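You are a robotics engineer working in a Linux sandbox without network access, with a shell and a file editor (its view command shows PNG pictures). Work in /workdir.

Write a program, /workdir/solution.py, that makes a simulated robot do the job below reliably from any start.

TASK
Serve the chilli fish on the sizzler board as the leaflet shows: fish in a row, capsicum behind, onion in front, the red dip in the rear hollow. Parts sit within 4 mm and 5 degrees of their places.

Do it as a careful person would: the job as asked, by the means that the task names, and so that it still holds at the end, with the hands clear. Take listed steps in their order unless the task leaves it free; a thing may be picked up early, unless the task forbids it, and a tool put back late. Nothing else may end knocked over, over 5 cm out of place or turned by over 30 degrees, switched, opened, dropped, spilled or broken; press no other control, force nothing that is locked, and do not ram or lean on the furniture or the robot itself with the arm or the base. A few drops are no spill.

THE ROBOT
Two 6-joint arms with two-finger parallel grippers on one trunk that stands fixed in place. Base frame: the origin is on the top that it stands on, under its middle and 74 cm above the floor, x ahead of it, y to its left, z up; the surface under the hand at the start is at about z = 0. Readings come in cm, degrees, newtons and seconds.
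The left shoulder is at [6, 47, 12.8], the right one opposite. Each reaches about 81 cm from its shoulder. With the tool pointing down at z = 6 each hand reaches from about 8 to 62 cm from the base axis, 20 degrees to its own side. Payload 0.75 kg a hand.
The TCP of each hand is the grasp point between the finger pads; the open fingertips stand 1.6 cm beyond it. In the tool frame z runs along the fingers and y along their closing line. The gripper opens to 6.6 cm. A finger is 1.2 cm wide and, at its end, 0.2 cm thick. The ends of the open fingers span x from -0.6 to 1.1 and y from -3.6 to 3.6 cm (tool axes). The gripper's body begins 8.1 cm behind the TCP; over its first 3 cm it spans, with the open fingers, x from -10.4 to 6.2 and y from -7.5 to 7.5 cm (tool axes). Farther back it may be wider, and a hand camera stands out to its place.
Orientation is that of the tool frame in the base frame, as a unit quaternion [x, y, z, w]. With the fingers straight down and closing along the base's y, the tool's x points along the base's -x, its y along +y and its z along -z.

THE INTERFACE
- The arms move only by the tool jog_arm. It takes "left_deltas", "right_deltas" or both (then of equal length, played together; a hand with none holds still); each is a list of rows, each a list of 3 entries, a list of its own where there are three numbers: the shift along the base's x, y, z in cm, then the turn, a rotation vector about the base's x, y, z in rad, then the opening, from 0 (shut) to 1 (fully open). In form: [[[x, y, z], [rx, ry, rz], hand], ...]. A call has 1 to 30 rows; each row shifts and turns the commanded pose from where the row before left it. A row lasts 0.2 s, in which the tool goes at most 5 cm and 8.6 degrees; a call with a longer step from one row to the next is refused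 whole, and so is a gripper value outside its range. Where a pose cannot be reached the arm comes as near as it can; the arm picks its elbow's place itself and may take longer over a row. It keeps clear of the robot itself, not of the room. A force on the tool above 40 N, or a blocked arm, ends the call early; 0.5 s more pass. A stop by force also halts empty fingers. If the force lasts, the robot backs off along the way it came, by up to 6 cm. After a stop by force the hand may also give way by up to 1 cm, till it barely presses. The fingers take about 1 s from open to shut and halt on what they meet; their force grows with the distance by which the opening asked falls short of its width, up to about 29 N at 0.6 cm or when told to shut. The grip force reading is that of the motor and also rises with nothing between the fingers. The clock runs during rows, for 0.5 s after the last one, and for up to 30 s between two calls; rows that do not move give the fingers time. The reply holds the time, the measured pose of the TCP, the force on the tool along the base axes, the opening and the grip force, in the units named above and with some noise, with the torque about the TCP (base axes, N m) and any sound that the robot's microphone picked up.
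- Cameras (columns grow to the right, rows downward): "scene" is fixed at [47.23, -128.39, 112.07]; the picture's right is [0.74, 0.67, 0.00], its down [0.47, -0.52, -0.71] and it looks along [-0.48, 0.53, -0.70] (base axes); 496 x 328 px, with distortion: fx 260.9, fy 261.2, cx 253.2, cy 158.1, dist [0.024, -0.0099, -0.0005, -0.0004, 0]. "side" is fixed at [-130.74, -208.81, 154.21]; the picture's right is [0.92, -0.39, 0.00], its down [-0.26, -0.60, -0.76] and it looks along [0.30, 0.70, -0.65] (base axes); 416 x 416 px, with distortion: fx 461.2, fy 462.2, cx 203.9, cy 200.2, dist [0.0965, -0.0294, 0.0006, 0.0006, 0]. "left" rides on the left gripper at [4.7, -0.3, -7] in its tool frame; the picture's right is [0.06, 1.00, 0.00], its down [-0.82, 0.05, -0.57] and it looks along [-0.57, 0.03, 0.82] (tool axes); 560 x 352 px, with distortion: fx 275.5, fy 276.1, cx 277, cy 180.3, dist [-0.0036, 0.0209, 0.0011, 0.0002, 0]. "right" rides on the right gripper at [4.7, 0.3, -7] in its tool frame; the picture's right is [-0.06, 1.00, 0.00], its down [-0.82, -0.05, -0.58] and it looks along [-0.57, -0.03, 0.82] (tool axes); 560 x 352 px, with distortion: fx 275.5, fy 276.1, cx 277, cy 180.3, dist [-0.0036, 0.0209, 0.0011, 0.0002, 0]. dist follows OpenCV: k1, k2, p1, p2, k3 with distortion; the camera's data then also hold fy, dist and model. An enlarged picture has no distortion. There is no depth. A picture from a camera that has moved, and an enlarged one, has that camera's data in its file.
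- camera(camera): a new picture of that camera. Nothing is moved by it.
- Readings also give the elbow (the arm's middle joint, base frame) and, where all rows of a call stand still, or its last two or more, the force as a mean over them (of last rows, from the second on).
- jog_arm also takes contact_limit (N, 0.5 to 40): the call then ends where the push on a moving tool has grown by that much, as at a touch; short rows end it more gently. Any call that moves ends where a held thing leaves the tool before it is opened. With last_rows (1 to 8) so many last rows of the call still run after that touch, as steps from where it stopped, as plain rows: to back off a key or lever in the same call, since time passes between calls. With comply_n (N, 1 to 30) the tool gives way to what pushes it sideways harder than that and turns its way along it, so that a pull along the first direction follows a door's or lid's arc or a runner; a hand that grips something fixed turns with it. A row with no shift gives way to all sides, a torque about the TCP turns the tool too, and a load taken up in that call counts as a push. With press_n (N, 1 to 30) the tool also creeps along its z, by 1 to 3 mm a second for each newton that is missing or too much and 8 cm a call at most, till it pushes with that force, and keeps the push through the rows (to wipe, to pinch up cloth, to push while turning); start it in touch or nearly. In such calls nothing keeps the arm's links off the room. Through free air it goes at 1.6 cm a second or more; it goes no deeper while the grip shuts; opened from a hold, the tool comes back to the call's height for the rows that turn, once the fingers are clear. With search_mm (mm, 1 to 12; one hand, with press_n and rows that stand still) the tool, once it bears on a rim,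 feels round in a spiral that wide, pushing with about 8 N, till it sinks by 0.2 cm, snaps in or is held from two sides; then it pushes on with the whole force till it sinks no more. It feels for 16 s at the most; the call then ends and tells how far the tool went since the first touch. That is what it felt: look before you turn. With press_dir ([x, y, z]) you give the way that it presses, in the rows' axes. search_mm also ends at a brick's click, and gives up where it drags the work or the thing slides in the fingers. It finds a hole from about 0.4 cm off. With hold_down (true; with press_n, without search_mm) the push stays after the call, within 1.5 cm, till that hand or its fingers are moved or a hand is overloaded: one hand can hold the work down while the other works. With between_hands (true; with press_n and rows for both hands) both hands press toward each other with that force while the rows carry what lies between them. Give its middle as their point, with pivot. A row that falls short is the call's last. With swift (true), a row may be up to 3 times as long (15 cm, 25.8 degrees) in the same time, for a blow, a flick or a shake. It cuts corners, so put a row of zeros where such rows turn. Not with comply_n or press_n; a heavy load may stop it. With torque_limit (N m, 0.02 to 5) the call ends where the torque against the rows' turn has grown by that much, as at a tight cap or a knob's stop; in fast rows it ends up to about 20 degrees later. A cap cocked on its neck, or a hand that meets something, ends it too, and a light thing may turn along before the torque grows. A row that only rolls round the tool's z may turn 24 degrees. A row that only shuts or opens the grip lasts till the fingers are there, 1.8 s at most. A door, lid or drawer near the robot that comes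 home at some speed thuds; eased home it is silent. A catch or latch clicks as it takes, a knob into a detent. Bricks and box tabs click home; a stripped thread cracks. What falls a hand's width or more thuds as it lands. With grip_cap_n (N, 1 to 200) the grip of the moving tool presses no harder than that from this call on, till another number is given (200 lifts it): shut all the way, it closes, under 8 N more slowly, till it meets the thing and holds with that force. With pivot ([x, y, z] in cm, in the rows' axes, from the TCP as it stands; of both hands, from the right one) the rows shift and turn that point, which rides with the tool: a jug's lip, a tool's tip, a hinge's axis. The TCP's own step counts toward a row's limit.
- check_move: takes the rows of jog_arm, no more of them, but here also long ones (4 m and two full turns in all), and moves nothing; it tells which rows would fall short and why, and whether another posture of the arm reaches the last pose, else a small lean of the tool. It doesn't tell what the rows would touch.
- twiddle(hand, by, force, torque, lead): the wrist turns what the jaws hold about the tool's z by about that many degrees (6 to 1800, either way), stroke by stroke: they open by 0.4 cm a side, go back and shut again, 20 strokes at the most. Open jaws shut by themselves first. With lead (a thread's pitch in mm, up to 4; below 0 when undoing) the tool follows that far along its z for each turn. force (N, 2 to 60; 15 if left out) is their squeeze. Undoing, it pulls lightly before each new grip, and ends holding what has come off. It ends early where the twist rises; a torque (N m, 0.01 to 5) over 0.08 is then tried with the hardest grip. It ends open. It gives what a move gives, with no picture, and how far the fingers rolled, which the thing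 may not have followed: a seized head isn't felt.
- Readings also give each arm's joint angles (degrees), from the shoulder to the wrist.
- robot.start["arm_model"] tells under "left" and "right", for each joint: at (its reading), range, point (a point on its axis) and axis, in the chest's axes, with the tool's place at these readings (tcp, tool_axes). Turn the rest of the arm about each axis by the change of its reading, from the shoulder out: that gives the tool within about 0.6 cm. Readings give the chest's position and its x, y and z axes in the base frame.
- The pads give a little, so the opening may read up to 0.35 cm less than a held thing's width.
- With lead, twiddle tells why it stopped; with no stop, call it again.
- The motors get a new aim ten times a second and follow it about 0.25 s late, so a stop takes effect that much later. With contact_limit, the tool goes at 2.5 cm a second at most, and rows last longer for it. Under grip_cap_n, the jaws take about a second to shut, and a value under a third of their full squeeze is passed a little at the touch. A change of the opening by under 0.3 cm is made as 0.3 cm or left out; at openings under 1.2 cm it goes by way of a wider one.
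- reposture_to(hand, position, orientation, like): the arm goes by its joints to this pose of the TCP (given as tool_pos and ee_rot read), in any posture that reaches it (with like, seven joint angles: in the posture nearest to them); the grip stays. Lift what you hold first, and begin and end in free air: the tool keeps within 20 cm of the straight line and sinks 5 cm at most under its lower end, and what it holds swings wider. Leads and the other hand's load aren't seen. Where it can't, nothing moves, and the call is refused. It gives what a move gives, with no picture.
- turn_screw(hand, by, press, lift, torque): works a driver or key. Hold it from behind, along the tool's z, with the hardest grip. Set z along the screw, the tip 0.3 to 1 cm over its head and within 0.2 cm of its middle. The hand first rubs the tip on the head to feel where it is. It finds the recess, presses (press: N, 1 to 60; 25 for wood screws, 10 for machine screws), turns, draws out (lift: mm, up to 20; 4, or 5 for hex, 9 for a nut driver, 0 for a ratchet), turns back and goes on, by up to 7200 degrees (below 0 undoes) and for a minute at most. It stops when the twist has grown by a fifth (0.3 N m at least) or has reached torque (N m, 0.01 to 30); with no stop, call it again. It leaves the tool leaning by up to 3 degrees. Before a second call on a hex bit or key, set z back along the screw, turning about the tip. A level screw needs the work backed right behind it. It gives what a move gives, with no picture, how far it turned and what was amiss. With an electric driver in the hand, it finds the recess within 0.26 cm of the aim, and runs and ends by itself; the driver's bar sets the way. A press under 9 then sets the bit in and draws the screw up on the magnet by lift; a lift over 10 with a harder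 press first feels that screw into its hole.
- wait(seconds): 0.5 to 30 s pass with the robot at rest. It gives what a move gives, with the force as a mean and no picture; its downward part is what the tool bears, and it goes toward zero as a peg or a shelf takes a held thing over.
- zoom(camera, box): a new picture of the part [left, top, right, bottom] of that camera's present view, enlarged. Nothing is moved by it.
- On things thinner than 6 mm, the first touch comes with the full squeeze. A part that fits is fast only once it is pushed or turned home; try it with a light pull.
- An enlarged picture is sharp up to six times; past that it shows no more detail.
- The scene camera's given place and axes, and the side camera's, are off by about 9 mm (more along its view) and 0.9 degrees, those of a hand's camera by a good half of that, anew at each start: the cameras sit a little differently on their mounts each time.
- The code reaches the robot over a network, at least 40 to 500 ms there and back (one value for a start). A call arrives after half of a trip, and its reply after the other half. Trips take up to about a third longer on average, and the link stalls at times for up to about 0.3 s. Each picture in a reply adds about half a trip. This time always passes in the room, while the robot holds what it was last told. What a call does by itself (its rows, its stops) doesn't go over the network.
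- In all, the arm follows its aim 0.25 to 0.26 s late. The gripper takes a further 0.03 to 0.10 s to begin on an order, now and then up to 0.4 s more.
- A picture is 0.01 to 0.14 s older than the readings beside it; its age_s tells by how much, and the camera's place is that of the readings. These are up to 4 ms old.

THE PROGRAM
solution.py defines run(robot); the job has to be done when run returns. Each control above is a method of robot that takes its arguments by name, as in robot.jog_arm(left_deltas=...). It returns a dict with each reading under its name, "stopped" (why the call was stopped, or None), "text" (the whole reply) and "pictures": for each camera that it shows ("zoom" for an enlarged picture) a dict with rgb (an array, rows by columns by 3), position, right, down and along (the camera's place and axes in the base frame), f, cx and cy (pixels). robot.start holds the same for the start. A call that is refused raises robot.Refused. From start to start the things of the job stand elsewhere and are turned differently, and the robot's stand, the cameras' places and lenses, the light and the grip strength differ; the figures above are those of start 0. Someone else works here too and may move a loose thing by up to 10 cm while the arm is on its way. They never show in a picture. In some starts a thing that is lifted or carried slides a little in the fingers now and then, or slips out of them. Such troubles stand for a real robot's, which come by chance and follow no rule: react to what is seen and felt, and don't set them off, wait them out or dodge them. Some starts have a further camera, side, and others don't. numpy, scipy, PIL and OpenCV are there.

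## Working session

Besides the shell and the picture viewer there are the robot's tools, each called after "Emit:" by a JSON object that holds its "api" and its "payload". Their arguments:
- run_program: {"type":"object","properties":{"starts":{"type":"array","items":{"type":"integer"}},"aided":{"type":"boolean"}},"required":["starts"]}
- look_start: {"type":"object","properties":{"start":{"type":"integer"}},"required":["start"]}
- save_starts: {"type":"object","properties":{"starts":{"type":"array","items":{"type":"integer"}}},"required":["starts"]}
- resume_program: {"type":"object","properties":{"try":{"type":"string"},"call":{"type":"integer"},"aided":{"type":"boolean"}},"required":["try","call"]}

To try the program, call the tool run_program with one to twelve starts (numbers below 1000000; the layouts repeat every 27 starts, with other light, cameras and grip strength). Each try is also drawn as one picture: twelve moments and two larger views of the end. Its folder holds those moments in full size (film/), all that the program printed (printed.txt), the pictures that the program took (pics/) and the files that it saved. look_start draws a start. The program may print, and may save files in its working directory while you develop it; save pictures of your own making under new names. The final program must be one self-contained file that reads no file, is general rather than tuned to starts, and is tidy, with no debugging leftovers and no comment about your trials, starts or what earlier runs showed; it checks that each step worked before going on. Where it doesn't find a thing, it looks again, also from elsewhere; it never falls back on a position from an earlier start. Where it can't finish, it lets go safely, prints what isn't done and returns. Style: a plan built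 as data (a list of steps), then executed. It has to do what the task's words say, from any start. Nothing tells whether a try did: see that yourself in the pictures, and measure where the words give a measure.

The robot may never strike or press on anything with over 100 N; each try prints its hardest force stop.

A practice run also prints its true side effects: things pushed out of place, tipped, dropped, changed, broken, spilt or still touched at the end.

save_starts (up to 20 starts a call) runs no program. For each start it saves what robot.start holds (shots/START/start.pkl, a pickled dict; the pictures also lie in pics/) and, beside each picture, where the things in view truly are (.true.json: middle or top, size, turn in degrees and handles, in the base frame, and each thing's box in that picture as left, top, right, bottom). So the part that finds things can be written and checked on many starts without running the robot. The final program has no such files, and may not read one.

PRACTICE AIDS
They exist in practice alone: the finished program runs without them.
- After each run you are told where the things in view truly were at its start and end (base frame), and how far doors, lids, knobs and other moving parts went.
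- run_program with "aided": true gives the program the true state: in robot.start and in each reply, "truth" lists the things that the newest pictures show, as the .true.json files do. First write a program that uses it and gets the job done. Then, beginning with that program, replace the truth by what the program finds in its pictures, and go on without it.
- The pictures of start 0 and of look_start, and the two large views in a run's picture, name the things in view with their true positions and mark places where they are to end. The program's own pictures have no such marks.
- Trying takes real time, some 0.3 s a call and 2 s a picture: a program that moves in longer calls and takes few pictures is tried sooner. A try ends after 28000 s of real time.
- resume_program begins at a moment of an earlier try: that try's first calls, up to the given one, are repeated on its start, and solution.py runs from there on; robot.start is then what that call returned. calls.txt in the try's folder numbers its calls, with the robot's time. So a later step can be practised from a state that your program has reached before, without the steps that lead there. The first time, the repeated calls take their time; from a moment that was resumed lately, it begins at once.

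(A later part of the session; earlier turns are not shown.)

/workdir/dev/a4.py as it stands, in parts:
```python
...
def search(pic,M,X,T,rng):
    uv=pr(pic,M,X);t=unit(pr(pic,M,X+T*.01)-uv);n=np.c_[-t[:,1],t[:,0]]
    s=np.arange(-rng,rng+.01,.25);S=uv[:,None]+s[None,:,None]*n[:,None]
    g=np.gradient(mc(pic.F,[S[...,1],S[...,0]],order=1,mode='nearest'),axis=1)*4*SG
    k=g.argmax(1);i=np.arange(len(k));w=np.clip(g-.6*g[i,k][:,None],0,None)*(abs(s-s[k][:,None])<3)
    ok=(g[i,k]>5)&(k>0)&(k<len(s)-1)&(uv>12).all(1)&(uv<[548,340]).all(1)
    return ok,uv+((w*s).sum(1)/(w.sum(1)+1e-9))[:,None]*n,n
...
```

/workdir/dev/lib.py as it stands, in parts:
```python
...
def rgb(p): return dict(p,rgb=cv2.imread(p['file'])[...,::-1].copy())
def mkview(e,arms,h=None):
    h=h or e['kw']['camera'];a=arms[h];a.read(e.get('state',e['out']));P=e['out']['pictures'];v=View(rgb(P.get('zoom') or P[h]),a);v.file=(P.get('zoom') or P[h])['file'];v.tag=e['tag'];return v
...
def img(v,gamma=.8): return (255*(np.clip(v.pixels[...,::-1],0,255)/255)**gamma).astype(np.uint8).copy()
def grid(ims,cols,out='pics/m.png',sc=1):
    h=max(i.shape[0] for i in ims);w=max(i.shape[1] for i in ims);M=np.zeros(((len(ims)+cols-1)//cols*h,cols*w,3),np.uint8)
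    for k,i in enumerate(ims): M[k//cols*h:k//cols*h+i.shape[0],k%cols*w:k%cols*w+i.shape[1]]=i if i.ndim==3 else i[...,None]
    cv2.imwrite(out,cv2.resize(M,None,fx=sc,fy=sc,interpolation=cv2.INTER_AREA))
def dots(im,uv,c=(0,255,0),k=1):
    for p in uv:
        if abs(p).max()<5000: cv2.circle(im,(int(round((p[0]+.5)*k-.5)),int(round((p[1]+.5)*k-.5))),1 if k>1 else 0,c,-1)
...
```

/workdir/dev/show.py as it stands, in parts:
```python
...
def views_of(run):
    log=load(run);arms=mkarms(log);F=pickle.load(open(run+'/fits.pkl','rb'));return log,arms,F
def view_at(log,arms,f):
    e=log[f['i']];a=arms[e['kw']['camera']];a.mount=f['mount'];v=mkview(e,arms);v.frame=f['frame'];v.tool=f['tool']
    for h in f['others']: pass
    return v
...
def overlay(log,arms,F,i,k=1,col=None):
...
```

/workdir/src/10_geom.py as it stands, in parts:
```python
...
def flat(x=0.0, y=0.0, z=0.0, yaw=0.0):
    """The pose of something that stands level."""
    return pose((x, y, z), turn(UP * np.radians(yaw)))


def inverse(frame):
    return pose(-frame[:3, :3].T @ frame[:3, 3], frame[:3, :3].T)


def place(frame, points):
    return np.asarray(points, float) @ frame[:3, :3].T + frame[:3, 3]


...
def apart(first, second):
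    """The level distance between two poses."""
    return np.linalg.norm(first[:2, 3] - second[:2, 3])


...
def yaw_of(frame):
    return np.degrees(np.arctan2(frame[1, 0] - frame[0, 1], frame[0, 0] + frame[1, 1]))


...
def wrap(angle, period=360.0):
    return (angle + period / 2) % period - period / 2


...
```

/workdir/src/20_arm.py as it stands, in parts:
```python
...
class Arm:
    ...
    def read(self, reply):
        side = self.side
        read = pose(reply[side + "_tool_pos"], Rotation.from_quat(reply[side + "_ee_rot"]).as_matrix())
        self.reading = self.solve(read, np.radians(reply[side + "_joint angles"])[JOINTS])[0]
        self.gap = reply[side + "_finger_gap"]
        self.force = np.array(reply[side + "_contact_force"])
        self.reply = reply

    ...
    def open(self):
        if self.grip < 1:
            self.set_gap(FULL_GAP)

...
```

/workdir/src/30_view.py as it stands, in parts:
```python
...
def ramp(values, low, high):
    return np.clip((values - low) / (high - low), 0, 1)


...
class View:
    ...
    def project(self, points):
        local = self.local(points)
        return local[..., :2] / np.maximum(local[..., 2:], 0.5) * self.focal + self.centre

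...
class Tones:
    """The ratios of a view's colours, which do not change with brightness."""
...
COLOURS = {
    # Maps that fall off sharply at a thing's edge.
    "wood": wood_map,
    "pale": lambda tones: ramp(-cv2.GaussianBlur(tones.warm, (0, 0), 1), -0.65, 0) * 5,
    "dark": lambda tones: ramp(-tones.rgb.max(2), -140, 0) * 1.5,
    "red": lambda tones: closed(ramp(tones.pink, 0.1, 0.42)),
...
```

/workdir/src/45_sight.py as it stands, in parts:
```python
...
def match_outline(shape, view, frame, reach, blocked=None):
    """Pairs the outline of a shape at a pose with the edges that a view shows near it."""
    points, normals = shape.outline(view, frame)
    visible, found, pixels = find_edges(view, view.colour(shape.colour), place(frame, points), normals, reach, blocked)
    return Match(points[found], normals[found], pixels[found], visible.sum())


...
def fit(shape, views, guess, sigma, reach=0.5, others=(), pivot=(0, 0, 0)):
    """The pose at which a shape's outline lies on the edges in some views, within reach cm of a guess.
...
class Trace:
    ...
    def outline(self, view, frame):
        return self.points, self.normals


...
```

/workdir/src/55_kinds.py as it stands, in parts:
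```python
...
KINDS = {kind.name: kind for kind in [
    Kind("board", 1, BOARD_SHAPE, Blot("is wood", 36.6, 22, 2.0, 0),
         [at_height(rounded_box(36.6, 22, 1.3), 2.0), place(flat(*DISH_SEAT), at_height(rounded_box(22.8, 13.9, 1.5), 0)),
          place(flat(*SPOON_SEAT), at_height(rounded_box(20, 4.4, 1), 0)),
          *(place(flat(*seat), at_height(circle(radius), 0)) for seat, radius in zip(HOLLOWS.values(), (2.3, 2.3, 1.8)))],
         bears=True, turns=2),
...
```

```bash
cd /workdir; for n in 25 1 8 9 16 7; do grep FINAL runs/017_start$n/notes.txt; done; for n in 25 9 16; do echo == $n; grep -E '^(CHECK|TROUBLE|GO|SURVEY, missing \[.+\]|ROUND|CRASH)' runs/017_start$n/notes.txt | grep -v ' far$' | sed -E 's/CHECK //; s/ t=[0-9]+//' | cut -c1-110 | awk '/ROUND 0.6/{r=1} !r || /spoon|TROUB/' | head -48 | tr '\n' ';'; echo; done
```

```text
FINAL di(0.0 -0.0 0.0|0|0) fi(0.3 0.0 0.1|0|0) fi(0.0 0.2 0.1|-2|0) fi(0.1 0.1 0.1|0|0) fi(0.1 0.1 0.1|0|0) fi(0.0 0.3 0.1|1|0) ca(0.2 -0.1 0.1|-1|0) ca(0.2 0.0 0.1|-2|0) on(0.0 0.2 0.1|-2|0) on(-0.1 -0.1 0.1|-1|0) so(-0.1 -0.0 0.0|0|0) ch(0.0 -0.1 0.0|0|0) sp(-0.0 0.4 0.0|-1|0) li(0.1 0.1 0.0|0|0) t=2744 moves 32
FINAL di(-0.2 -0.2 0.0|0|0) fi(0.1 0.0 0.1|0|0) fi(-0.0 -0.0 0.1|-2|0) fi(0.1 0.1 0.1|1|0) fi(-0.1 0.0 0.1|1|0) fi(-0.0 0.2 -0.9|178|74) ca(-0.0 0.0 0.1|0|0) ca(-0.0 -0.2 0.1|-1|0) on(0.1 0.0 0.1|1|0) on(-0.1 -0.0 0.1|-1|0) so(0.0 -0.0 0.0|0|0) ch(-0.0 -0.1 0.0|0|0) sp(-0.1 -0.2 0.0|0|0) li(0.1 -0.0 0.0|0|0) t=4576 moves 30
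FINAL di(-0.1 0.1 0.0|0|0) fi(-0.1 -0.2 0.1|0|0) fi(-0.0 0.1 0.1|0|0) fi(0.0 -0.1 0.1|0|0) fi(-0.1 -0.1 0.1|-1|0) fi(-0.1 0.1 0.1|1|0) ca(-0.1 -0.2 0.1|2|0) ca(-0.0 -0.1 0.1|-1|0) on(0.0 -0.1 0.1|0|0) on(-0.1 0.1 0.1|0|0) so(-0.2 -0.1 0.0|0|0) ch(0.1 -0.1 0.0|0|0) sp(0.1 0.0 0.0|-1|0) li(-0.1 0.2 0.0|0|0) t=5301 moves 47
FINAL di(-0.1 0.0 0.0|1|0) fi(-0.0 0.2 0.1|-1|0) fi(-0.1 0.1 0.1|-2|0) fi(-0.1 0.3 0.1|-1|0) fi(-0.2 0.2 0.1|-2|0) fi(-0.4 -0.0 -0.0|-2|1) ca(0.1 -0.0 0.1|0|0) ca(0.0 -0.1 0.1|-2|0) on(0.2 0.1 0.1|-2|0) on(0.0 0.2 0.1|0|0) so(0.2 0.2 0.0|0|0) ch(-0.0 0.1 0.0|0|0) spfar li(0.3 0.1 0.0|0|0) t=2673 moves 28
FINAL di(-0.0 -0.0 0.0|1|0) fi(0.1 -0.1 0.1|-2|0) fi(0.1 0.2 0.1|0|0) fi(0.0 0.0 0.1|-1|0) fi(0.1 -0.1 0.1|-1|0) fi(0.1 -0.1 0.1|0|0) ca(0.1 -0.1 0.1|-2|0) ca(-0.0 -0.0 0.1|-2|0) on(-0.0 0.1 0.1|1|0) on(0.1 -0.0 0.1|-1|0) so(-0.1 -0.0 0.0|0|0) ch(0.1 -0.2 0.0|0|0) sp(0.1 0.1 0.0|0|0) li(-0.0 0.0 0.0|0|0) t=2910 moves 31
FINAL di(0.0 0.0 0.0|1|0) fi(0.2 0.1 0.1|0|0) fi(-0.0 0.1 0.1|0|0) fi(-0.0 0.1 0.1|-1|0) fi(0.1 -0.0 0.1|-1|0) fi(-0.1 0.0 0.1|0|0) ca(-0.1 0.1 0.1|0|0) ca(-0.1 -0.1 0.1|-3|0) on(0.1 0.0 0.1|-1|0) on(-0.1 -0.0 0.1|0|0) so(-0.1 -0.0 0.0|0|0) ch(0.1 0.1 0.0|0|0) sp(0.6 0.4 0.0|-2|0) li(-0.1 0.2 0.0|0|0) t=3474 moves 30
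== 25
ROUND 0;dish 1 0.18 0.1 (-0.1 -0.1 0.0|0|0);fish 1 0.24 2.5 (0.2 0.3 0.1|-2|0);fish 2 0.10 3.5 (0.2 0.1 0.1|0|0);fish 3 0.14 3.3 (0.2 0.1 0.1|1|0);fish 4 0.15 3.3 (0.2 0.1 0.1|0|0);fish 1 0.50 2.6 (-0.6 -0.0 0.1|-2|0);fish 2 0.09 0.7 (0.0 0.2 0.1|-2|0);fish 2 0.12 1.9 (0.0 0.1 0.1|0|0);fish 2 0.13 2.2 (0.0 0.1 0.1|0|0);fish 2 0.09 0.2 (-0.1 0.1 0.1|0|0);TROUBLE capsicum the capsicum is not where it was;capsicum 1 0.12 0.7 (0.1 -0.0 0.1|-1|0);capsicum 2 0.18 1.8 (0.2 0.0 0.1|-2|0);onion 2 0.09 2.4 (0.0 0.2 0.1|-2|0);onion 2 0.12 1.3 (-0.1 -0.1 0.1|-1|0);soy dip 1 0.26 0.0 (0.1 0.1 0.0|0|0);soy dip 2 0.27 0.0 (0.2 -0.0 0.0|0|0);soy dip 3 0.02 0.0 (-0.1 -0.0 0.0|0|0);GO FAILED 865 [-0.17  0.24 -0.66  0.98  0.66  0.12] [42.8   2.99  6.43] [ 3.3 -4.  -1.6] 0.14104766310881944 [;TROUBLE chilli dip the left hand does not get where it should;chilli dip 1 0.18 0.0 (0.0 -0.1 0.0|0|0);TROUBLE spoon the spoon is not where it was;spoon 1 0.44 1.3 (0.4 0.2 0.0|0|0);TROUBLE spoon the spoon is not where it was;TROUBLE spoon the spoon is not where it was;TROUBLE spoon the spoon is not where it was;lime 1 0.13 0.0 (0.1 0.1 0.0|0|0);TROUBLE spoon the spoon is not where it was;TROUBLE spoon the spoon is not where it was;TROUBLE spoon the spoon is not where it was;TROUBLE spoon the left hand does not get where it should;TROUBLE spoon the spoon is not where it was;TROUBLE spoon the spoon is not where it was;TROUBLE spoon the spoon is not where it was;TROUBLE spoon the left hand does not get where it should;
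== 9
ROUND 0;dish 1 0.22 0.6 (-0.1 0.2 0.0|0|0);dish 2 0.13 0.3 (0.2 0.2 0.0|0|0);fish 2 0.09 1.3 (-0.0 0.0 0.1|0|1);fish 2 0.25 0.1 (0.2 0.1 0.1|-1|1);fish 3 0.08 2.8 (-0.1 0.1 0.1|-1|1);GO FAILED 331 [-0.18 -0.11 -0.14 -0.16  0.2   0.14] [ 34.28 -30.65   4.03] [ 1.2  0.1 -0.9] 0.0 [ 13.8    2.39;TROUBLE fish the right arm was stopped (stopped in row 3 (right hand): the held thing left the tool; the comma;GO FAILED 335 [-0.44 -0.72 -1.04 -1.35  1.45  0.55] [ 34.28 -30.65   2.51] [ 1.4 -0.3  8.2] 0.0 [ 14.35   3.5 ;fish 1 0.26 2.2 (-0.3 0.0 0.1|0|1);fish 2 0.15 3.1 (-0.1 0.2 0.1|-2|1);fish 3 0.23 2.0 (-0.1 0.2 0.1|-1|1);fish 1 0.33 1.0 (-0.3 -0.1 0.2|0|1);fish 2 0.14 2.3 (-0.2 0.3 0.2|-2|1);fish 1 0.17 2.3 (-0.4 0.0 0.1|-1|1);capsicum 2 0.28 0.4 (0.2 0.3 0.1|-1|0);capsicum 3 0.09 0.3 (0.2 -0.0 0.1|0|0);capsicum 2 0.21 1.5 (0.1 -0.2 0.1|-1|0);capsicum 3 0.14 0.3 (-0.0 0.1 0.1|-2|0);onion 2 0.18 1.3 (0.2 0.1 0.1|-1|0);onion 1 0.40 0.8 (0.2 0.3 0.1|-2|0);onion 2 0.19 0.2 (0.0 0.2 0.1|0|0);soy dip 1 0.12 0.0 (0.2 0.2 0.0|0|0);chilli dip 2 0.06 0.0 (-0.0 0.1 0.0|0|0);TROUBLE spoon there is no way to bring the spoon to its place;TROUBLE spoon the spoon is not where it was;TROUBLE spoon there is no way to bring the spoon to its place;TROUBLE spoon there is no way to bring the spoon to its place;lime 1 0.19 0.0 (0.3 0.1 0.0|0|0);TROUBLE spoon the spoon is not where it was;TROUBLE spoon there is no way to bring the spoon to its place;TROUBLE spoon the spoon is not where it was;TROUBLE spoon the spoon is not where it was;TROUBLE lime the lime is not where it was;
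== 16
ROUND 0;dish 1 0.26 1.1 (-0.1 0.1 0.0|-1|0);TROUBLE dish the fingers do not get down beside the dish;dish 0 0.27 1.1 (-0.1 0.1 0.0|-1|0);dish 1 0.09 0.7 (0.1 -0.0 0.0|1|0);fish 2 0.18 0.3 (0.1 -0.1 0.1|-2|0);fish 1 0.18 2.3 (0.2 0.2 0.1|0|0);TROUBLE fish the fish is not where it was;fish 1 0.23 0.0 (-0.2 0.1 0.1|-1|0);fish 2 0.09 0.9 (0.0 0.0 0.1|-1|0);fish 1 0.08 0.8 (0.1 0.0 0.1|-1|0);fish 1 0.13 1.1 (0.1 -0.1 0.1|0|0);TROUBLE capsicum the fingers did not close on the capsicum as they should;capsicum 1 0.08 2.1 (0.1 -0.1 0.1|-2|0);capsicum 1 0.11 0.0 (-0.0 -0.0 0.1|-2|0);TROUBLE onion the fingers do not get down beside the onion;TROUBLE onion the fingers do not get down beside the onion;TROUBLE onion the board is not where it was;onion 1 0.06 1.0 (-0.0 0.1 0.1|0|0);onion 2 0.13 0.7 (0.1 -0.0 0.1|-1|0);soy dip 1 0.22 0.0 (0.0 -0.1 0.0|0|0);soy dip 2 0.10 0.0 (-0.1 -0.0 0.0|0|0);chilli dip 2 0.26 0.0 (-0.1 0.0 0.0|0|0);chilli dip 3 0.14 0.0 (0.2 -0.1 0.0|0|0);spoon 1 0.40 0.2 (0.5 0.0 0.0|0|0);spoon 2 0.16 1.1 (0.2 0.1 0.0|0|0);GO FAILED 1015 [ -0.5   -5.79  -0.85  -0.09  -0.07 -31.11] [24.75 -9.55  5.72] [-1.   4.4  0.4] 0.044574046662;TROUBLE lime the left hand does not get where it should;TROUBLE spoon the spoon is not where it was;TROUBLE spoon the spoon is not where it was;TROUBLE spoon the spoon is not where it was;GO FAILED 1147 [-5.87 -0.17 -3.03  7.76 -5.99 14.5 ] [ 9.81 32.62 13.05] [ 0.  -0.4  0.4] 0.6149824133798056 [;TROUBLE spoon the left hand does not get where it should;lime 1 0.22 0.0 (-0.1 -0.3 0.0|0|0);lime 2 0.07 0.0 (-0.0 0.0 0.0|0|0);TROUBLE spoon the spoon is not where it was;TROUBLE spoon the spoon is not where it was;TROUBLE spoon the spoon is not where it was;TROUBLE spoon the spoon is not where it was;
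```

```bash
cd /workdir; cat > dev/tr.py <<'E'
"""tr.py RUNPREFIX [regex] [context] [max]: troubles"""
import sys,glob,re,collections
C=collections.defaultdict(list);k=0
for r in sorted(glob.glob('/workdir/runs/%s*'%sys.argv[1])):
    L=open(r+'/notes.txt').read().split('\n');n=r.split('start')[1]
    for i,l in enumerate(L):
        if l.startswith(('TROUBLE','CRASH')):
            C[l[8:75]].append(n)
            if len(sys.argv)>2 and re.search(sys.argv[2],l) and k<int((sys.argv+[99]*3)[4]):
                k+=1;print('--',n,i);print('\n'.join(re.sub(r' +',' ',x)[:150] for x in L[i-int(sys.argv[3]):i+(len(sys.argv)>5)]))
if len(sys.argv)==2:
    for t,v in sorted(C.items()): print(t,dict(collections.Counter(v)))
E
python3 dev/tr.py 017; python3 dev/tr.py 017 'spoon is not where' 1 40 | grep -v '^--' | cut -c1-120 | awk 'NR%2==1'
```

```text
capsicum the capsicum is not where it was {'1': 1, '25': 1, '8': 2}
capsicum the fingers did not close on the capsicum as they should {'1': 1, '16': 1}
capsicum the right arm was stopped (stopped in row 3 (right hand):  {'8': 1}
capsicum the right hand does not get where it should {'8': 1}
chilli dip the left hand does not get where it should {'25': 1}
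dish the dish is not where it was {'8': 1}
dish the fingers do not get down beside the dish {'16': 1, '8': 1}
dish the left hand does not get where it should {'7': 1}
dish the right hand does not get where it should {'8': 1}
fish the fingers did not close on the fish as they should {'8': 1}
fish the fish does not lie in the fingers as it should {'8': 1}
fish the fish is not where it was {'1': 16, '16': 1}
fish the left arm was stopped (stopped in row 1 (left hand): the he {'8': 1}
fish the right arm was stopped (stopped in row 3 (right hand): the  {'8': 1, '9': 1}
fish the right arm was stopped (stopped in row 5 (right hand): the  {'1': 1}
fish the right arm was stopped (stopped in row 6 (right hand): the  {'8': 1}
fish the right hand does not get where it should {'8': 1}
fish there is no room for the fingers at the fish {'8': 1}
lime the left hand does not get where it should {'16': 1, '7': 1, '8': 1}
lime the lime is not where it was {'7': 2, '9': 1}
onion a pose is out of the right arm's reach {'7': 1}
onion the board is not where it was {'16': 1}
onion the fingers do not get down beside the onion {'16': 2}
onion the onion is not where it was {'8': 3}
onion the right arm was stopped (stopped in row 3 (right hand): the {'8': 1}
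onion the right hand does not get where it should {'7': 1}
onion there is no way to bring the onion to its place {'8': 4}
soy dip the left hand does not get where it should {'8': 1}
spoon no spoon is to be seen {'1': 7, '8': 9}
spoon the left hand does not get where it should {'1': 1, '16': 1, '25': 2, '7': 1, '8': 1}
spoon the spoon is not where it was {'1': 8, '16': 7, '25': 10, '7': 7, '8': 6, '9': 4}
spoon there is no way to bring the spoon to its place {'9': 4}
 watch spoon 0.43 53 0.10 [16.06 43.5 0.01] -135.1 TRUE-est [ 9.97 -35.2 1.38] yaw 43.4 tilt 0 pic 1049
 watch spoon 0.38 42 0.12 [16.26 43.75 -0.01] -135.0 TRUE-est [ 9.77 -35.48 1.4 ] yaw 43.3 tilt 0 pic 1137
 watch spoon 0.46 55 0.17 [16.2 44.09 -0.03] -136.5 TRUE-est [ 9.81 -35.83 1.42] yaw 44.7 tilt 0 pic 2084
 watch spoon 0.42 40 0.12 [15.27 41.84 -0. ] 90.0 TRUE-est [ 10.64 -33.63 1.39] yaw 178.2 tilt 0 pic 2433
 watch spoon 0.42 55 0.09 [15.11 42.03 0.01] 90.5 TRUE-est [ 11.38 -33.45 1.38] yaw 172.6 tilt 0 pic 1050
 watch spoon 0.40 42 0.12 [15. 41.85 0. ] 89.9 TRUE-est [ 11.48 -33.27 1.39] yaw 173.3 tilt 0 pic 1112
 watch spoon 0.42 55 0.09 [15.12 42.03 0.01] 90.5 TRUE-est [ 11.39 -33.36 1.38] yaw 172.6 tilt 0 pic 1294
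 watch spoon 0.41 54 0.11 [15.01 41.84 0.02] 90.0 TRUE-est [ 11.51 -33.15 1.37] yaw 173.1 tilt 0 pic 1356
 watch spoon 0.52 50 0.05 [28.37 21.34 1.38] -89.0 TRUE-est [0.36 0.01 0.01] yaw -1.7 tilt 0 pic 1041
 watch spoon 0.41 53 0.08 [16.28 43.69 0.01] -135.7 TRUE-est [ 12.54 -22.29 1.38] yaw 44.8 tilt 0 pic 1124
 watch spoon 0.42 54 0.10 [15.72 51.85 0.02] -90.0 TRUE-est [ 13.01 -30.5 1.37] yaw -0.7 tilt 0 pic 1273
 watch spoon 0.39 49 0.10 [15.9 41.87 -0.01] 89.5 TRUE-est [ 12.82 -20.51 1.4 ] yaw 179.8 tilt 0 pic 1393
 watch spoon 0.47 55 0.16 [16.5 44.16 -0.05] -136.2 TRUE-est [ 12.34 -22.79 1.44] yaw 45.3 tilt 0 pic 1478
 watch spoon 0.38 46 0.10 [ 9.19 36.61 -0.01] 45.8 TRUE-est [ 19.18 -32.9 1.4 ] yaw -138.9 tilt 0 pic 967
 watch spoon 0.34 43 0.09 [ 8.96 36.7 -0.02] 44.5 TRUE-est [ 19.42 -32.99 1.41] yaw -137.6 tilt 0 pic 1079
 watch spoon 0.00 41 0.60 [ 8.44 37.34 0. ] 44.5 TRUE-est [ 20.33 -34.22 1.39] yaw -138.6 tilt 0 pic 1504
 watch spoon 0.54 50 0.05 [22.13 2.37 1.38] -91.7 TRUE-est [ 0.11 -0.05 0.01] yaw -1.6 tilt 0 pic 1362
 watch spoon 0.42 42 0.12 [15.07 42. 0. ] 89.8 TRUE-est [ 7.17 -39.67 1.39] yaw 176.9 tilt 0 pic 1423
 watch spoon 0.42 54 0.10 [15.08 42.11 0.01] 89.9 TRUE-est [ 7.27 -39.79 1.38] yaw 176.9 tilt 0 pic 2674
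 watch spoon 0.49 48 0.07 [ 47.41 -44.08 -0.02] 176.5 TRUE-est [0.08 0.32 0.01] yaw 2.2 tilt 0 pic 991
```

```bash
cd /workdir; cat >> dev/show.py <<'E'
E
cat > dev/sm.py <<'E'
"""sm.py PREFIX start:idx ... [-c colour]"""
from show import *
a=sys.argv[2:];col=None;cols=None;sc=1
if '-c' in a: i=a.index('-c');col=a[i+1];del a[i:i+2]
if '-n' in a: i=a.index('-n');cols=int(a[i+1]);del a[i:i+2]
I=[];c={}
for x in a:
    n,ids=x.split(':');run=glob.glob('runs/%s_start%s'%(sys.argv[1],n))[0]
    if n not in c: c={n:views_of(run)}
    log,arms,F=c[n]
    for i in map(int,ids.split(',')):
        if any(f['i']==i for f in F): I.append(overlay(log,arms,F,i,1,col))
        else: I.append(img(mkview(log[i],arms)))
cols=cols or (2 if len(I)<5 else 3);grid(I,cols,sc=min(1,1400/560/cols))
E
python3 dev/sm.py 017 25:1041 8:1362 9:991 16:1005 2>&1 | tail -3; grep -h 'watch spoon' runs/017_start{16,25,7}/notes.txt | awk '$3>0.5' | sed -E 's/ +/ /g' | cut -c1-130 | head -30
```

```text
    h=h or e['kw']['camera'];a=arms[h];a.read(e.get('state',e['out']));P=e['out']['pictures'];v=View(rgb(P.get('zoom') or P[h]),a);v.file=(P.get('zoom') or P[h])['file'];v.tag=e['tag'];return v
           ~~~~~~~^^^^^^^^^^
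KeyError: 'camera'
 watch spoon 0.67 50 0.05 [ 41.83 -38.48 0.32] 179.7 TRUE-est [0.07 0.08 0.07] yaw 0.4 tilt 0 pic 940
 watch spoon 0.87 33 0.08 [ 41.69 -38.38 0.31] -180.0 TRUE-est [ 0.21 -0.02 0.08] yaw 0.1 tilt 0 pic 942
 watch spoon 0.89 35 0.09 [ 41.78 -38.38 0.23] 179.9 TRUE-est [ 0.13 -0.01 0.16] yaw 0.2 tilt 0 pic 945
 watch spoon 0.96 38 0.10 [ 41.82 -38.34 0.21] 180.0 TRUE-est [ 0.08 -0.06 0.18] yaw 0.1 tilt 0 pic 948
 watch spoon 0.70 50 0.05 [26.4 8.33 1.35] -96.5 TRUE-est [ 0.01 -0.06 0.04] yaw -0.4 tilt 0 pic 965
 watch spoon 0.74 51 0.06 [26.54 8.38 1.33] -97.5 TRUE-est [-0.13 -0.11 0.06] yaw 0.6 tilt 0 pic 968
 watch spoon 0.86 50 0.04 [26.42 8.39 1.35] -96.7 TRUE-est [-0.01 -0.11 0.04] yaw -0.2 tilt 0 pic 970
 watch spoon 0.69 53 0.04 [26.56 8.3 1.27] -97.4 TRUE-est [-0.14 -0.02 0.12] yaw 0.5 tilt 0 pic 972
 watch spoon 0.72 53 0.05 [26.52 8.27 1.22] -97.2 TRUE-est [-0.1 -0. 0.17] yaw 0.3 tilt 0 pic 976
 watch spoon 0.61 53 0.04 [26.53 8.38 1.21] -97.2 TRUE-est [-0.11 -0.11 0.18] yaw 0.3 tilt 0 pic 978
 watch spoon 0.60 51 0.06 [26.63 8.68 1.39] -98.3 TRUE-est [-0.12 -0.11 0. ] yaw 1.4 tilt 0 pic 993
 watch spoon 0.57 50 0.06 [26.34 8.67 1.39] -95.8 TRUE-est [ 0.17 -0.1 0. ] yaw -1.1 tilt 0 pic 995
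 watch spoon 0.89 50 0.06 [ 41.57 -23.8 0.36] 179.5 TRUE-est [-0.02 0.26 0.03] yaw -0.2 tilt 0 pic 925
 watch spoon 0.74 52 0.04 [ 41.44 -23.66 0.24] -179.6 TRUE-est [0.11 0.12 0.15] yaw -1.1 tilt 0 pic 927
 watch spoon 0.93 52 0.03 [ 41.55 -23.6 0.28] 179.8 TRUE-est [-0. 0.07 0.11] yaw -0.5 tilt 0 pic 931
 watch spoon 0.92 52 0.03 [ 41.59 -23.73 0.36] 179.9 TRUE-est [-0.04 0.19 0.03] yaw -0.7 tilt 0 pic 933
 watch spoon 0.66 50 0.05 [ 27.07 -15.83 0.31] 90.1 TRUE-est [ 0.18 -0.02 0.08] yaw -0.8 tilt 0 pic 949
 watch spoon 0.63 43 0.06 [ 35.67 -15.23 0.33] 82.7 TRUE-est [0.13 0.2 0.06] yaw 1.6 tilt 0 pic 983
 watch spoon 0.86 44 0.16 [ 35.79 -14.48 0.19] 84.2 TRUE-est [ 0. -0.56 0.2 ] yaw 0.1 tilt 0 pic 986
 watch spoon 0.95 39 0.16 [ 35.79 -15.78 0.19] 83.9 TRUE-est [0. 0.75 0.2 ] yaw 0.4 tilt 0 pic 989
 watch spoon 0.95 43 0.17 [ 35.83 -15.47 0.33] 84.0 TRUE-est [-0.04 0.44 0.06] yaw 0.3 tilt 0 pic 991
 watch spoon 0.82 50 0.05 [28.46 20.95 1.34] -89.5 TRUE-est [0.05 0.01 0.05] yaw -0.2 tilt 0 pic 1012
 watch spoon 0.62 50 0.05 [28.21 20.9 1.35] -88.4 TRUE-est [0.31 0.05 0.04] yaw -1.3 tilt 0 pic 1015
 watch spoon 0.55 52 0.04 [28.48 20.67 1.19] -89.6 TRUE-est [0.03 0.29 0.2 ] yaw -0.1 tilt 0 pic 1020
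 watch spoon 0.79 51 0.05 [28.59 21.41 1.35] -90.3 TRUE-est [ 0.13 -0.05 0.04] yaw -0.4 tilt 0 pic 1038
 watch spoon 0.52 50 0.05 [28.37 21.34 1.38] -89.0 TRUE-est [0.36 0.01 0.01] yaw -1.7 tilt 0 pic 1041
 watch spoon 0.90 50 0.06 [ 42.21 -43.19 0.36] -180.0 TRUE-est [-0.15 0.13 0.03] yaw -0.3 tilt 0 pic 876
 watch spoon 0.85 27 0.05 [ 42.12 -43.05 0.33] -179.7 TRUE-est [-0.06 -0.01 0.06] yaw -0.5 tilt 0 pic 878
 watch spoon 0.90 29 0.07 [ 42.21 -43.08 0.26] -180.0 TRUE-est [-0.15 0.02 0.13] yaw -0.3 tilt 0 pic 881
 watch spoon 0.85 29 0.07 [ 42.19 -43.05 0.26] 179.9 TRUE-est [-0.13 -0.01 0.13] yaw -0.1 tilt 0 pic 884
```

View /workdir/pics/m.png

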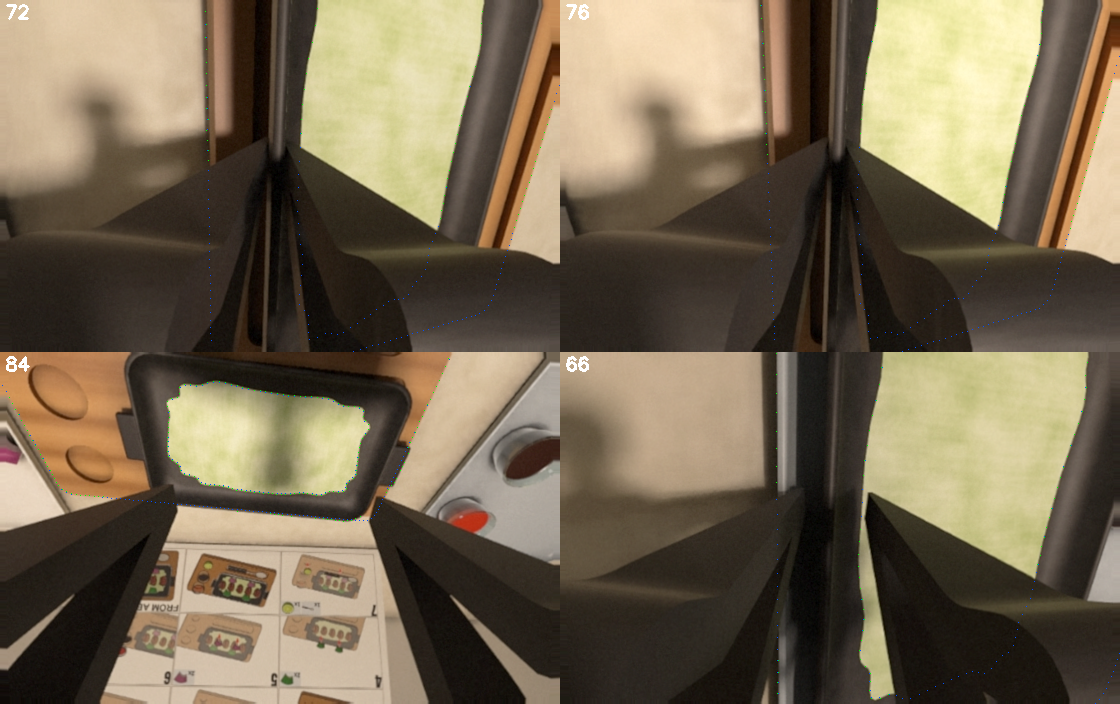

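```bash
cd /workdir; python3 dev/sm.py 017 25:1041,986,1020 8:1362 9:991 16:995 2>&1 | tail -3
```

```text
(no output)
```

View /workdir/pics/m.png

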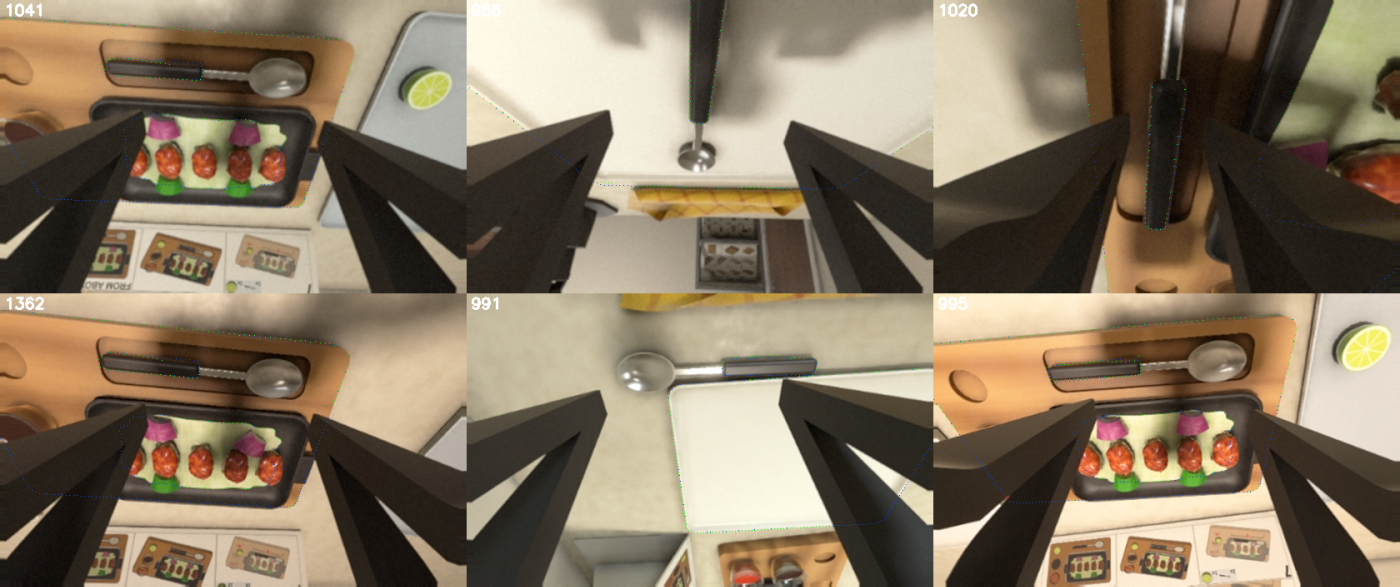

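```bash
cd /workdir; cat > dev/e4.py <<'E'
from show import *
I=[]
for n,i in ((25,1041),(8,1362),(9,991),(16,995),(25,1020),(16,940)):
    log,arms,F=views_of('runs/017_start%d'%n);f=[f for f in F if f['i']==i and f['kind']=='spoon'][0];v=view_at(log,arms,f);T=Tones(v)
    fr=f['found'][0];x,y=np.meshgrid(np.arange(-10,10.5,1/22),-np.arange(-2.3,2.3,1/22));uv=v.project(place(fr,np.stack([x,y,0*x+1],-1))).astype(np.float32)
    for im in (img(v,.6),np.uint8(255*ramp(T.warm,-.1,1.2)),np.uint8(255*ramp(T.light,3,5.5))): I.append(cv2.remap(im,uv[...,0],uv[...,1],cv2.INTER_CUBIC))
grid(I,3)
E
python3 dev/e4.py 2>&1 | tail -3
```

```text
(no output)
```

View /workdir/pics/m.png

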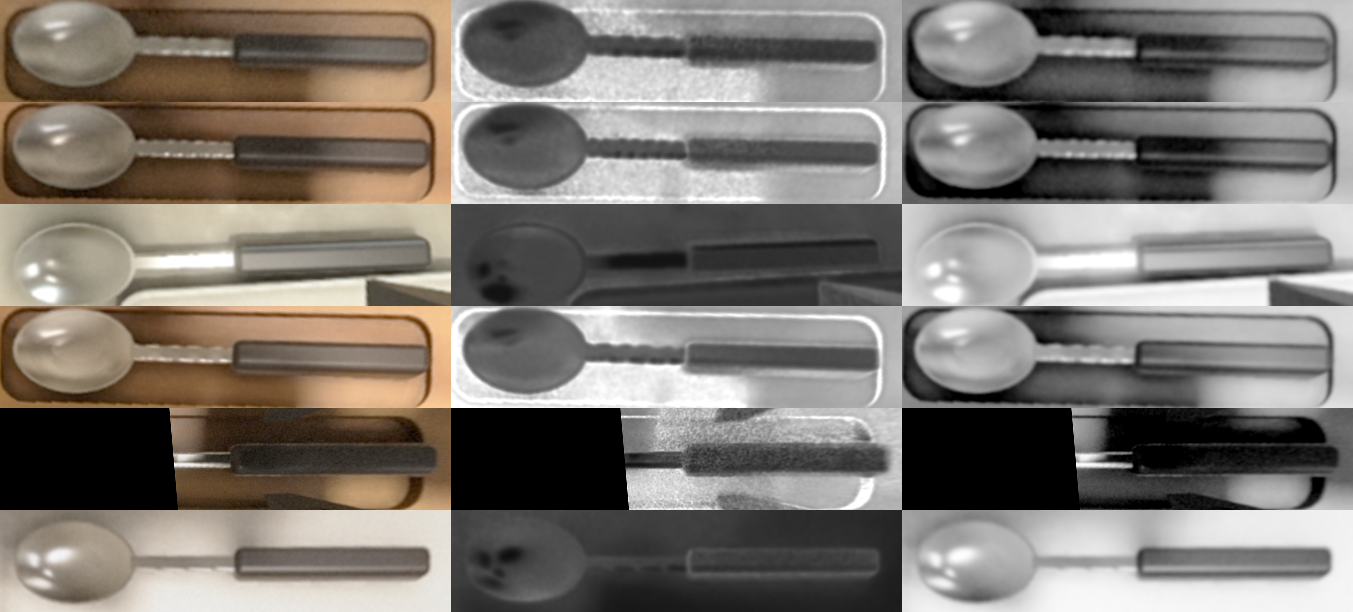

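```bash
cd /workdir; cat > dev/rf.py <<'E'
from show import *
import lib
def true_of(log,i,name,near,B):
    T=log[i]['out'].get('truth') or [];b=None
    for e in log[i::-1]:
        c=[t for t in e['out'].get('truth') or [] if 'board' in t['name']]
        if c: b=c[0];break
    C=[t for t in T if name in t['name']]
    if not C: return None
    M=B@inverse(flat(*b['centre'][:2],0,b['yaw']));t=min(C,key=lambda t:np.linalg.norm(place(M,t['centre'])[:2]-near[:2]))
    return M@flat(*t['centre'][:2],t['foot_top_z'][0],t['yaw']),t
def cases(prefix,kind,keep=lambda f:True,limit=40):
    for run in sorted(glob.glob('runs/%s*'%prefix)):
        log,arms,F=views_of(run);B=None;k=0
        for f in F:
            if f['kind']=='board': B=f['guess']
            if f['kind']!=kind or B is None or f.get('trace') or f['sigma'][0]!=.6 or f['reach']<.5 or not keep(f): continue
            r=true_of(log,f['i'],kind,f['guess'][:3,3],B)
            if r is None or apart(r[0],f['guess'])>1.2 or r[1]['tilt']>5: continue
            v=view_at(log,arms,f);m=np.zeros(v.hidden.shape,np.uint8)
            for h in f['others']: cv2.fillConvexPoly(m,np.int32(np.clip(h,-20000,20000)),1)
            v.hidden=np.maximum(v.hidden,cv2.dilate(m,np.ones((5,5),np.uint8)));k+=1
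            if k>limit: break
            yield run.split('start')[1],f,v,r[0]
def refit(prefix,kind,variants,keep=lambda f:True,limit=40,show=False):
    R={k:[] for k in variants};sh=KINDS[kind].shape
    for n,f,v,T in cases(prefix,kind,keep,limit):
        t=Tones(v);s='%s:%d z%.1f'%(n,f['i'],T[2,3])
        for k,(fn,fr) in variants.items():
            v.maps={sh.colour:np.float32(fn(t))};sh.fringe=fr;r=fit(sh,[v],f['guess'],f['sigma'],f['reach'],(),f['pivot'])
            d=inverse(T)@r.frame;R[k].append([T[2,3]>1,r.share,*d[:3,3],wrap(yaw_of(d),360/KINDS[kind].turns if KINDS[kind].turns==1 else 1e-3)]);s+=' | '+' '.join('%.2f'%x for x in R[k][-1][1:])
        if show: print(s)
    for k,x in R.items():
        x=np.array(x)
        for w in (0,1):
            y=x[x[:,0]==w,1:]
            if len(y): print('%-6s'%k,'board' if w else 'tray ',len(y),'share %.2f min %.2f'%(y[:,0].mean(),np.percentile(y[:,0],5)),'mean',y[:,1:].mean(0),'sd',y[:,1:].std(0))
E
cat > dev/e5.py <<'E'
from rf import *
lr=lambda t:np.log(t.rgb[...,0]+8)
refit('017','spoon',{'old':(COLOURS['dark'],1.5),
 'a':(lambda t:-1.2*ramp(t.warm,.35,.95)-.5*lr(t),0.),
 'b':(lambda t:-1.2*ramp(t.warm,.35,.95)+ramp(-t.rgb[...,0],-220,0)*1.5,0.5),
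 'c':(lambda t:-2*ramp(t.warm,.3,.9)+ramp(-t.rgb[...,0],-170,0)*1.5,0.5),
 'd':(lambda t:2*(1-ramp(t.warm,.35,.95))*ramp(-t.rgb[...,0],-230,-60),0.5),
 'e':(lambda t:(t.rgb[...,2]*1.0-t.rgb[...,0]*1.5)/100,0.5),
 })
E
python3 dev/e5.py 2>&1 | tail -14
```

```text
old    tray  33 share 0.80 min 0.46 mean [ 0.047  0.071 -0.088  0.099] sd [0.233 0.118 0.062 1.405]
old    board 28 share 0.65 min 0.46 mean [ 0.045 -0.03  -0.076  0.119] sd [0.259 0.13  0.059 0.772]
a      tray  33 share 0.86 min 0.55 mean [ 0.083  0.037 -0.023  0.276] sd [0.219 0.136 0.046 0.873]
a      board 28 share 0.69 min 0.57 mean [ 0.004 -0.036 -0.059  0.012] sd [0.137 0.129 0.045 0.973]
b      tray  33 share 0.81 min 0.44 mean [ 0.078  0.087 -0.023  0.008] sd [0.217 0.143 0.043 1.23 ]
b      board 28 share 0.67 min 0.51 mean [ 0.004 -0.032 -0.072 -0.091] sd [0.143 0.12  0.048 0.888]
c      tray  33 share 0.80 min 0.47 mean [ 0.083  0.078 -0.032  0.088] sd [0.227 0.138 0.042 1.266]
c      board 28 share 0.64 min 0.44 mean [ 0.026 -0.014 -0.082 -0.176] sd [0.121 0.151 0.052 1.262]
d      tray  33 share 0.75 min 0.46 mean [ 0.087  0.067 -0.002  0.296] sd [0.202 0.147 0.043 0.973]
d      board 28 share 0.62 min 0.45 mean [ 0.013 -0.036 -0.063  0.073] sd [0.137 0.164 0.054 1.454]
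e      tray  33 share 0.87 min 0.48 mean [ 0.063  0.069 -0.027  0.15 ] sd [0.22  0.117 0.042 0.649]
e      board 28 share 0.72 min 0.50 mean [ 0.043 -0.027 -0.037 -0.049] sd [0.273 0.099 0.054 0.529]
```

```bash
cd /workdir; cat > dev/e6.py <<'E'
from rf import *
lr=lambda t:np.log(t.rgb[...,0]+8)
fn=lambda t:-1.2*ramp(t.warm,.35,.95)-.5*lr(t)
I=[];sh=KINDS['spoon'].shape;sh.fringe=0;k=0
for n,f,v,T in cases('017','spoon'):
    k+=1
    if k%5: continue
    v.maps={sh.colour:np.float32(fn(Tones(v)))};r=fit(sh,[v],f['guess'],f['sigma'],f['reach'],(),f['pivot'])
    P,N=sh.outline(v,r.frame);m=match_outline(sh,v,r.frame,4);uv=v.project(place(r.frame,P));z=4
    im=cv2.resize(img(v,.55),None,fx=z,fy=z,interpolation=cv2.INTER_CUBIC);dots(im,uv,(255,80,0),z);dots(im,m.pixels,(0,255,0),z)
    a,b=(v.project(place(r.frame,[(x,0,1.4)]))[0]*z for x in (0,10));s=460/np.linalg.norm(b-a);an=np.degrees(np.arctan2(*(b-a)[::-1]))
    M=cv2.getRotationMatrix2D(tuple((a+b)/2),an,s);M[:,2]+=np.array([230,85])-(a+b)/2;im=cv2.warpAffine(im,M,(460,170));cv2.putText(im,'%s:%d %.2f'%(n,f['i'],r.share),(3,14),0,.5,(0,255,255));I.append(im)
grid(I[:12],3)
E
python3 dev/e6.py 2>&1 | tail -3
```

```text
(no output)
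```

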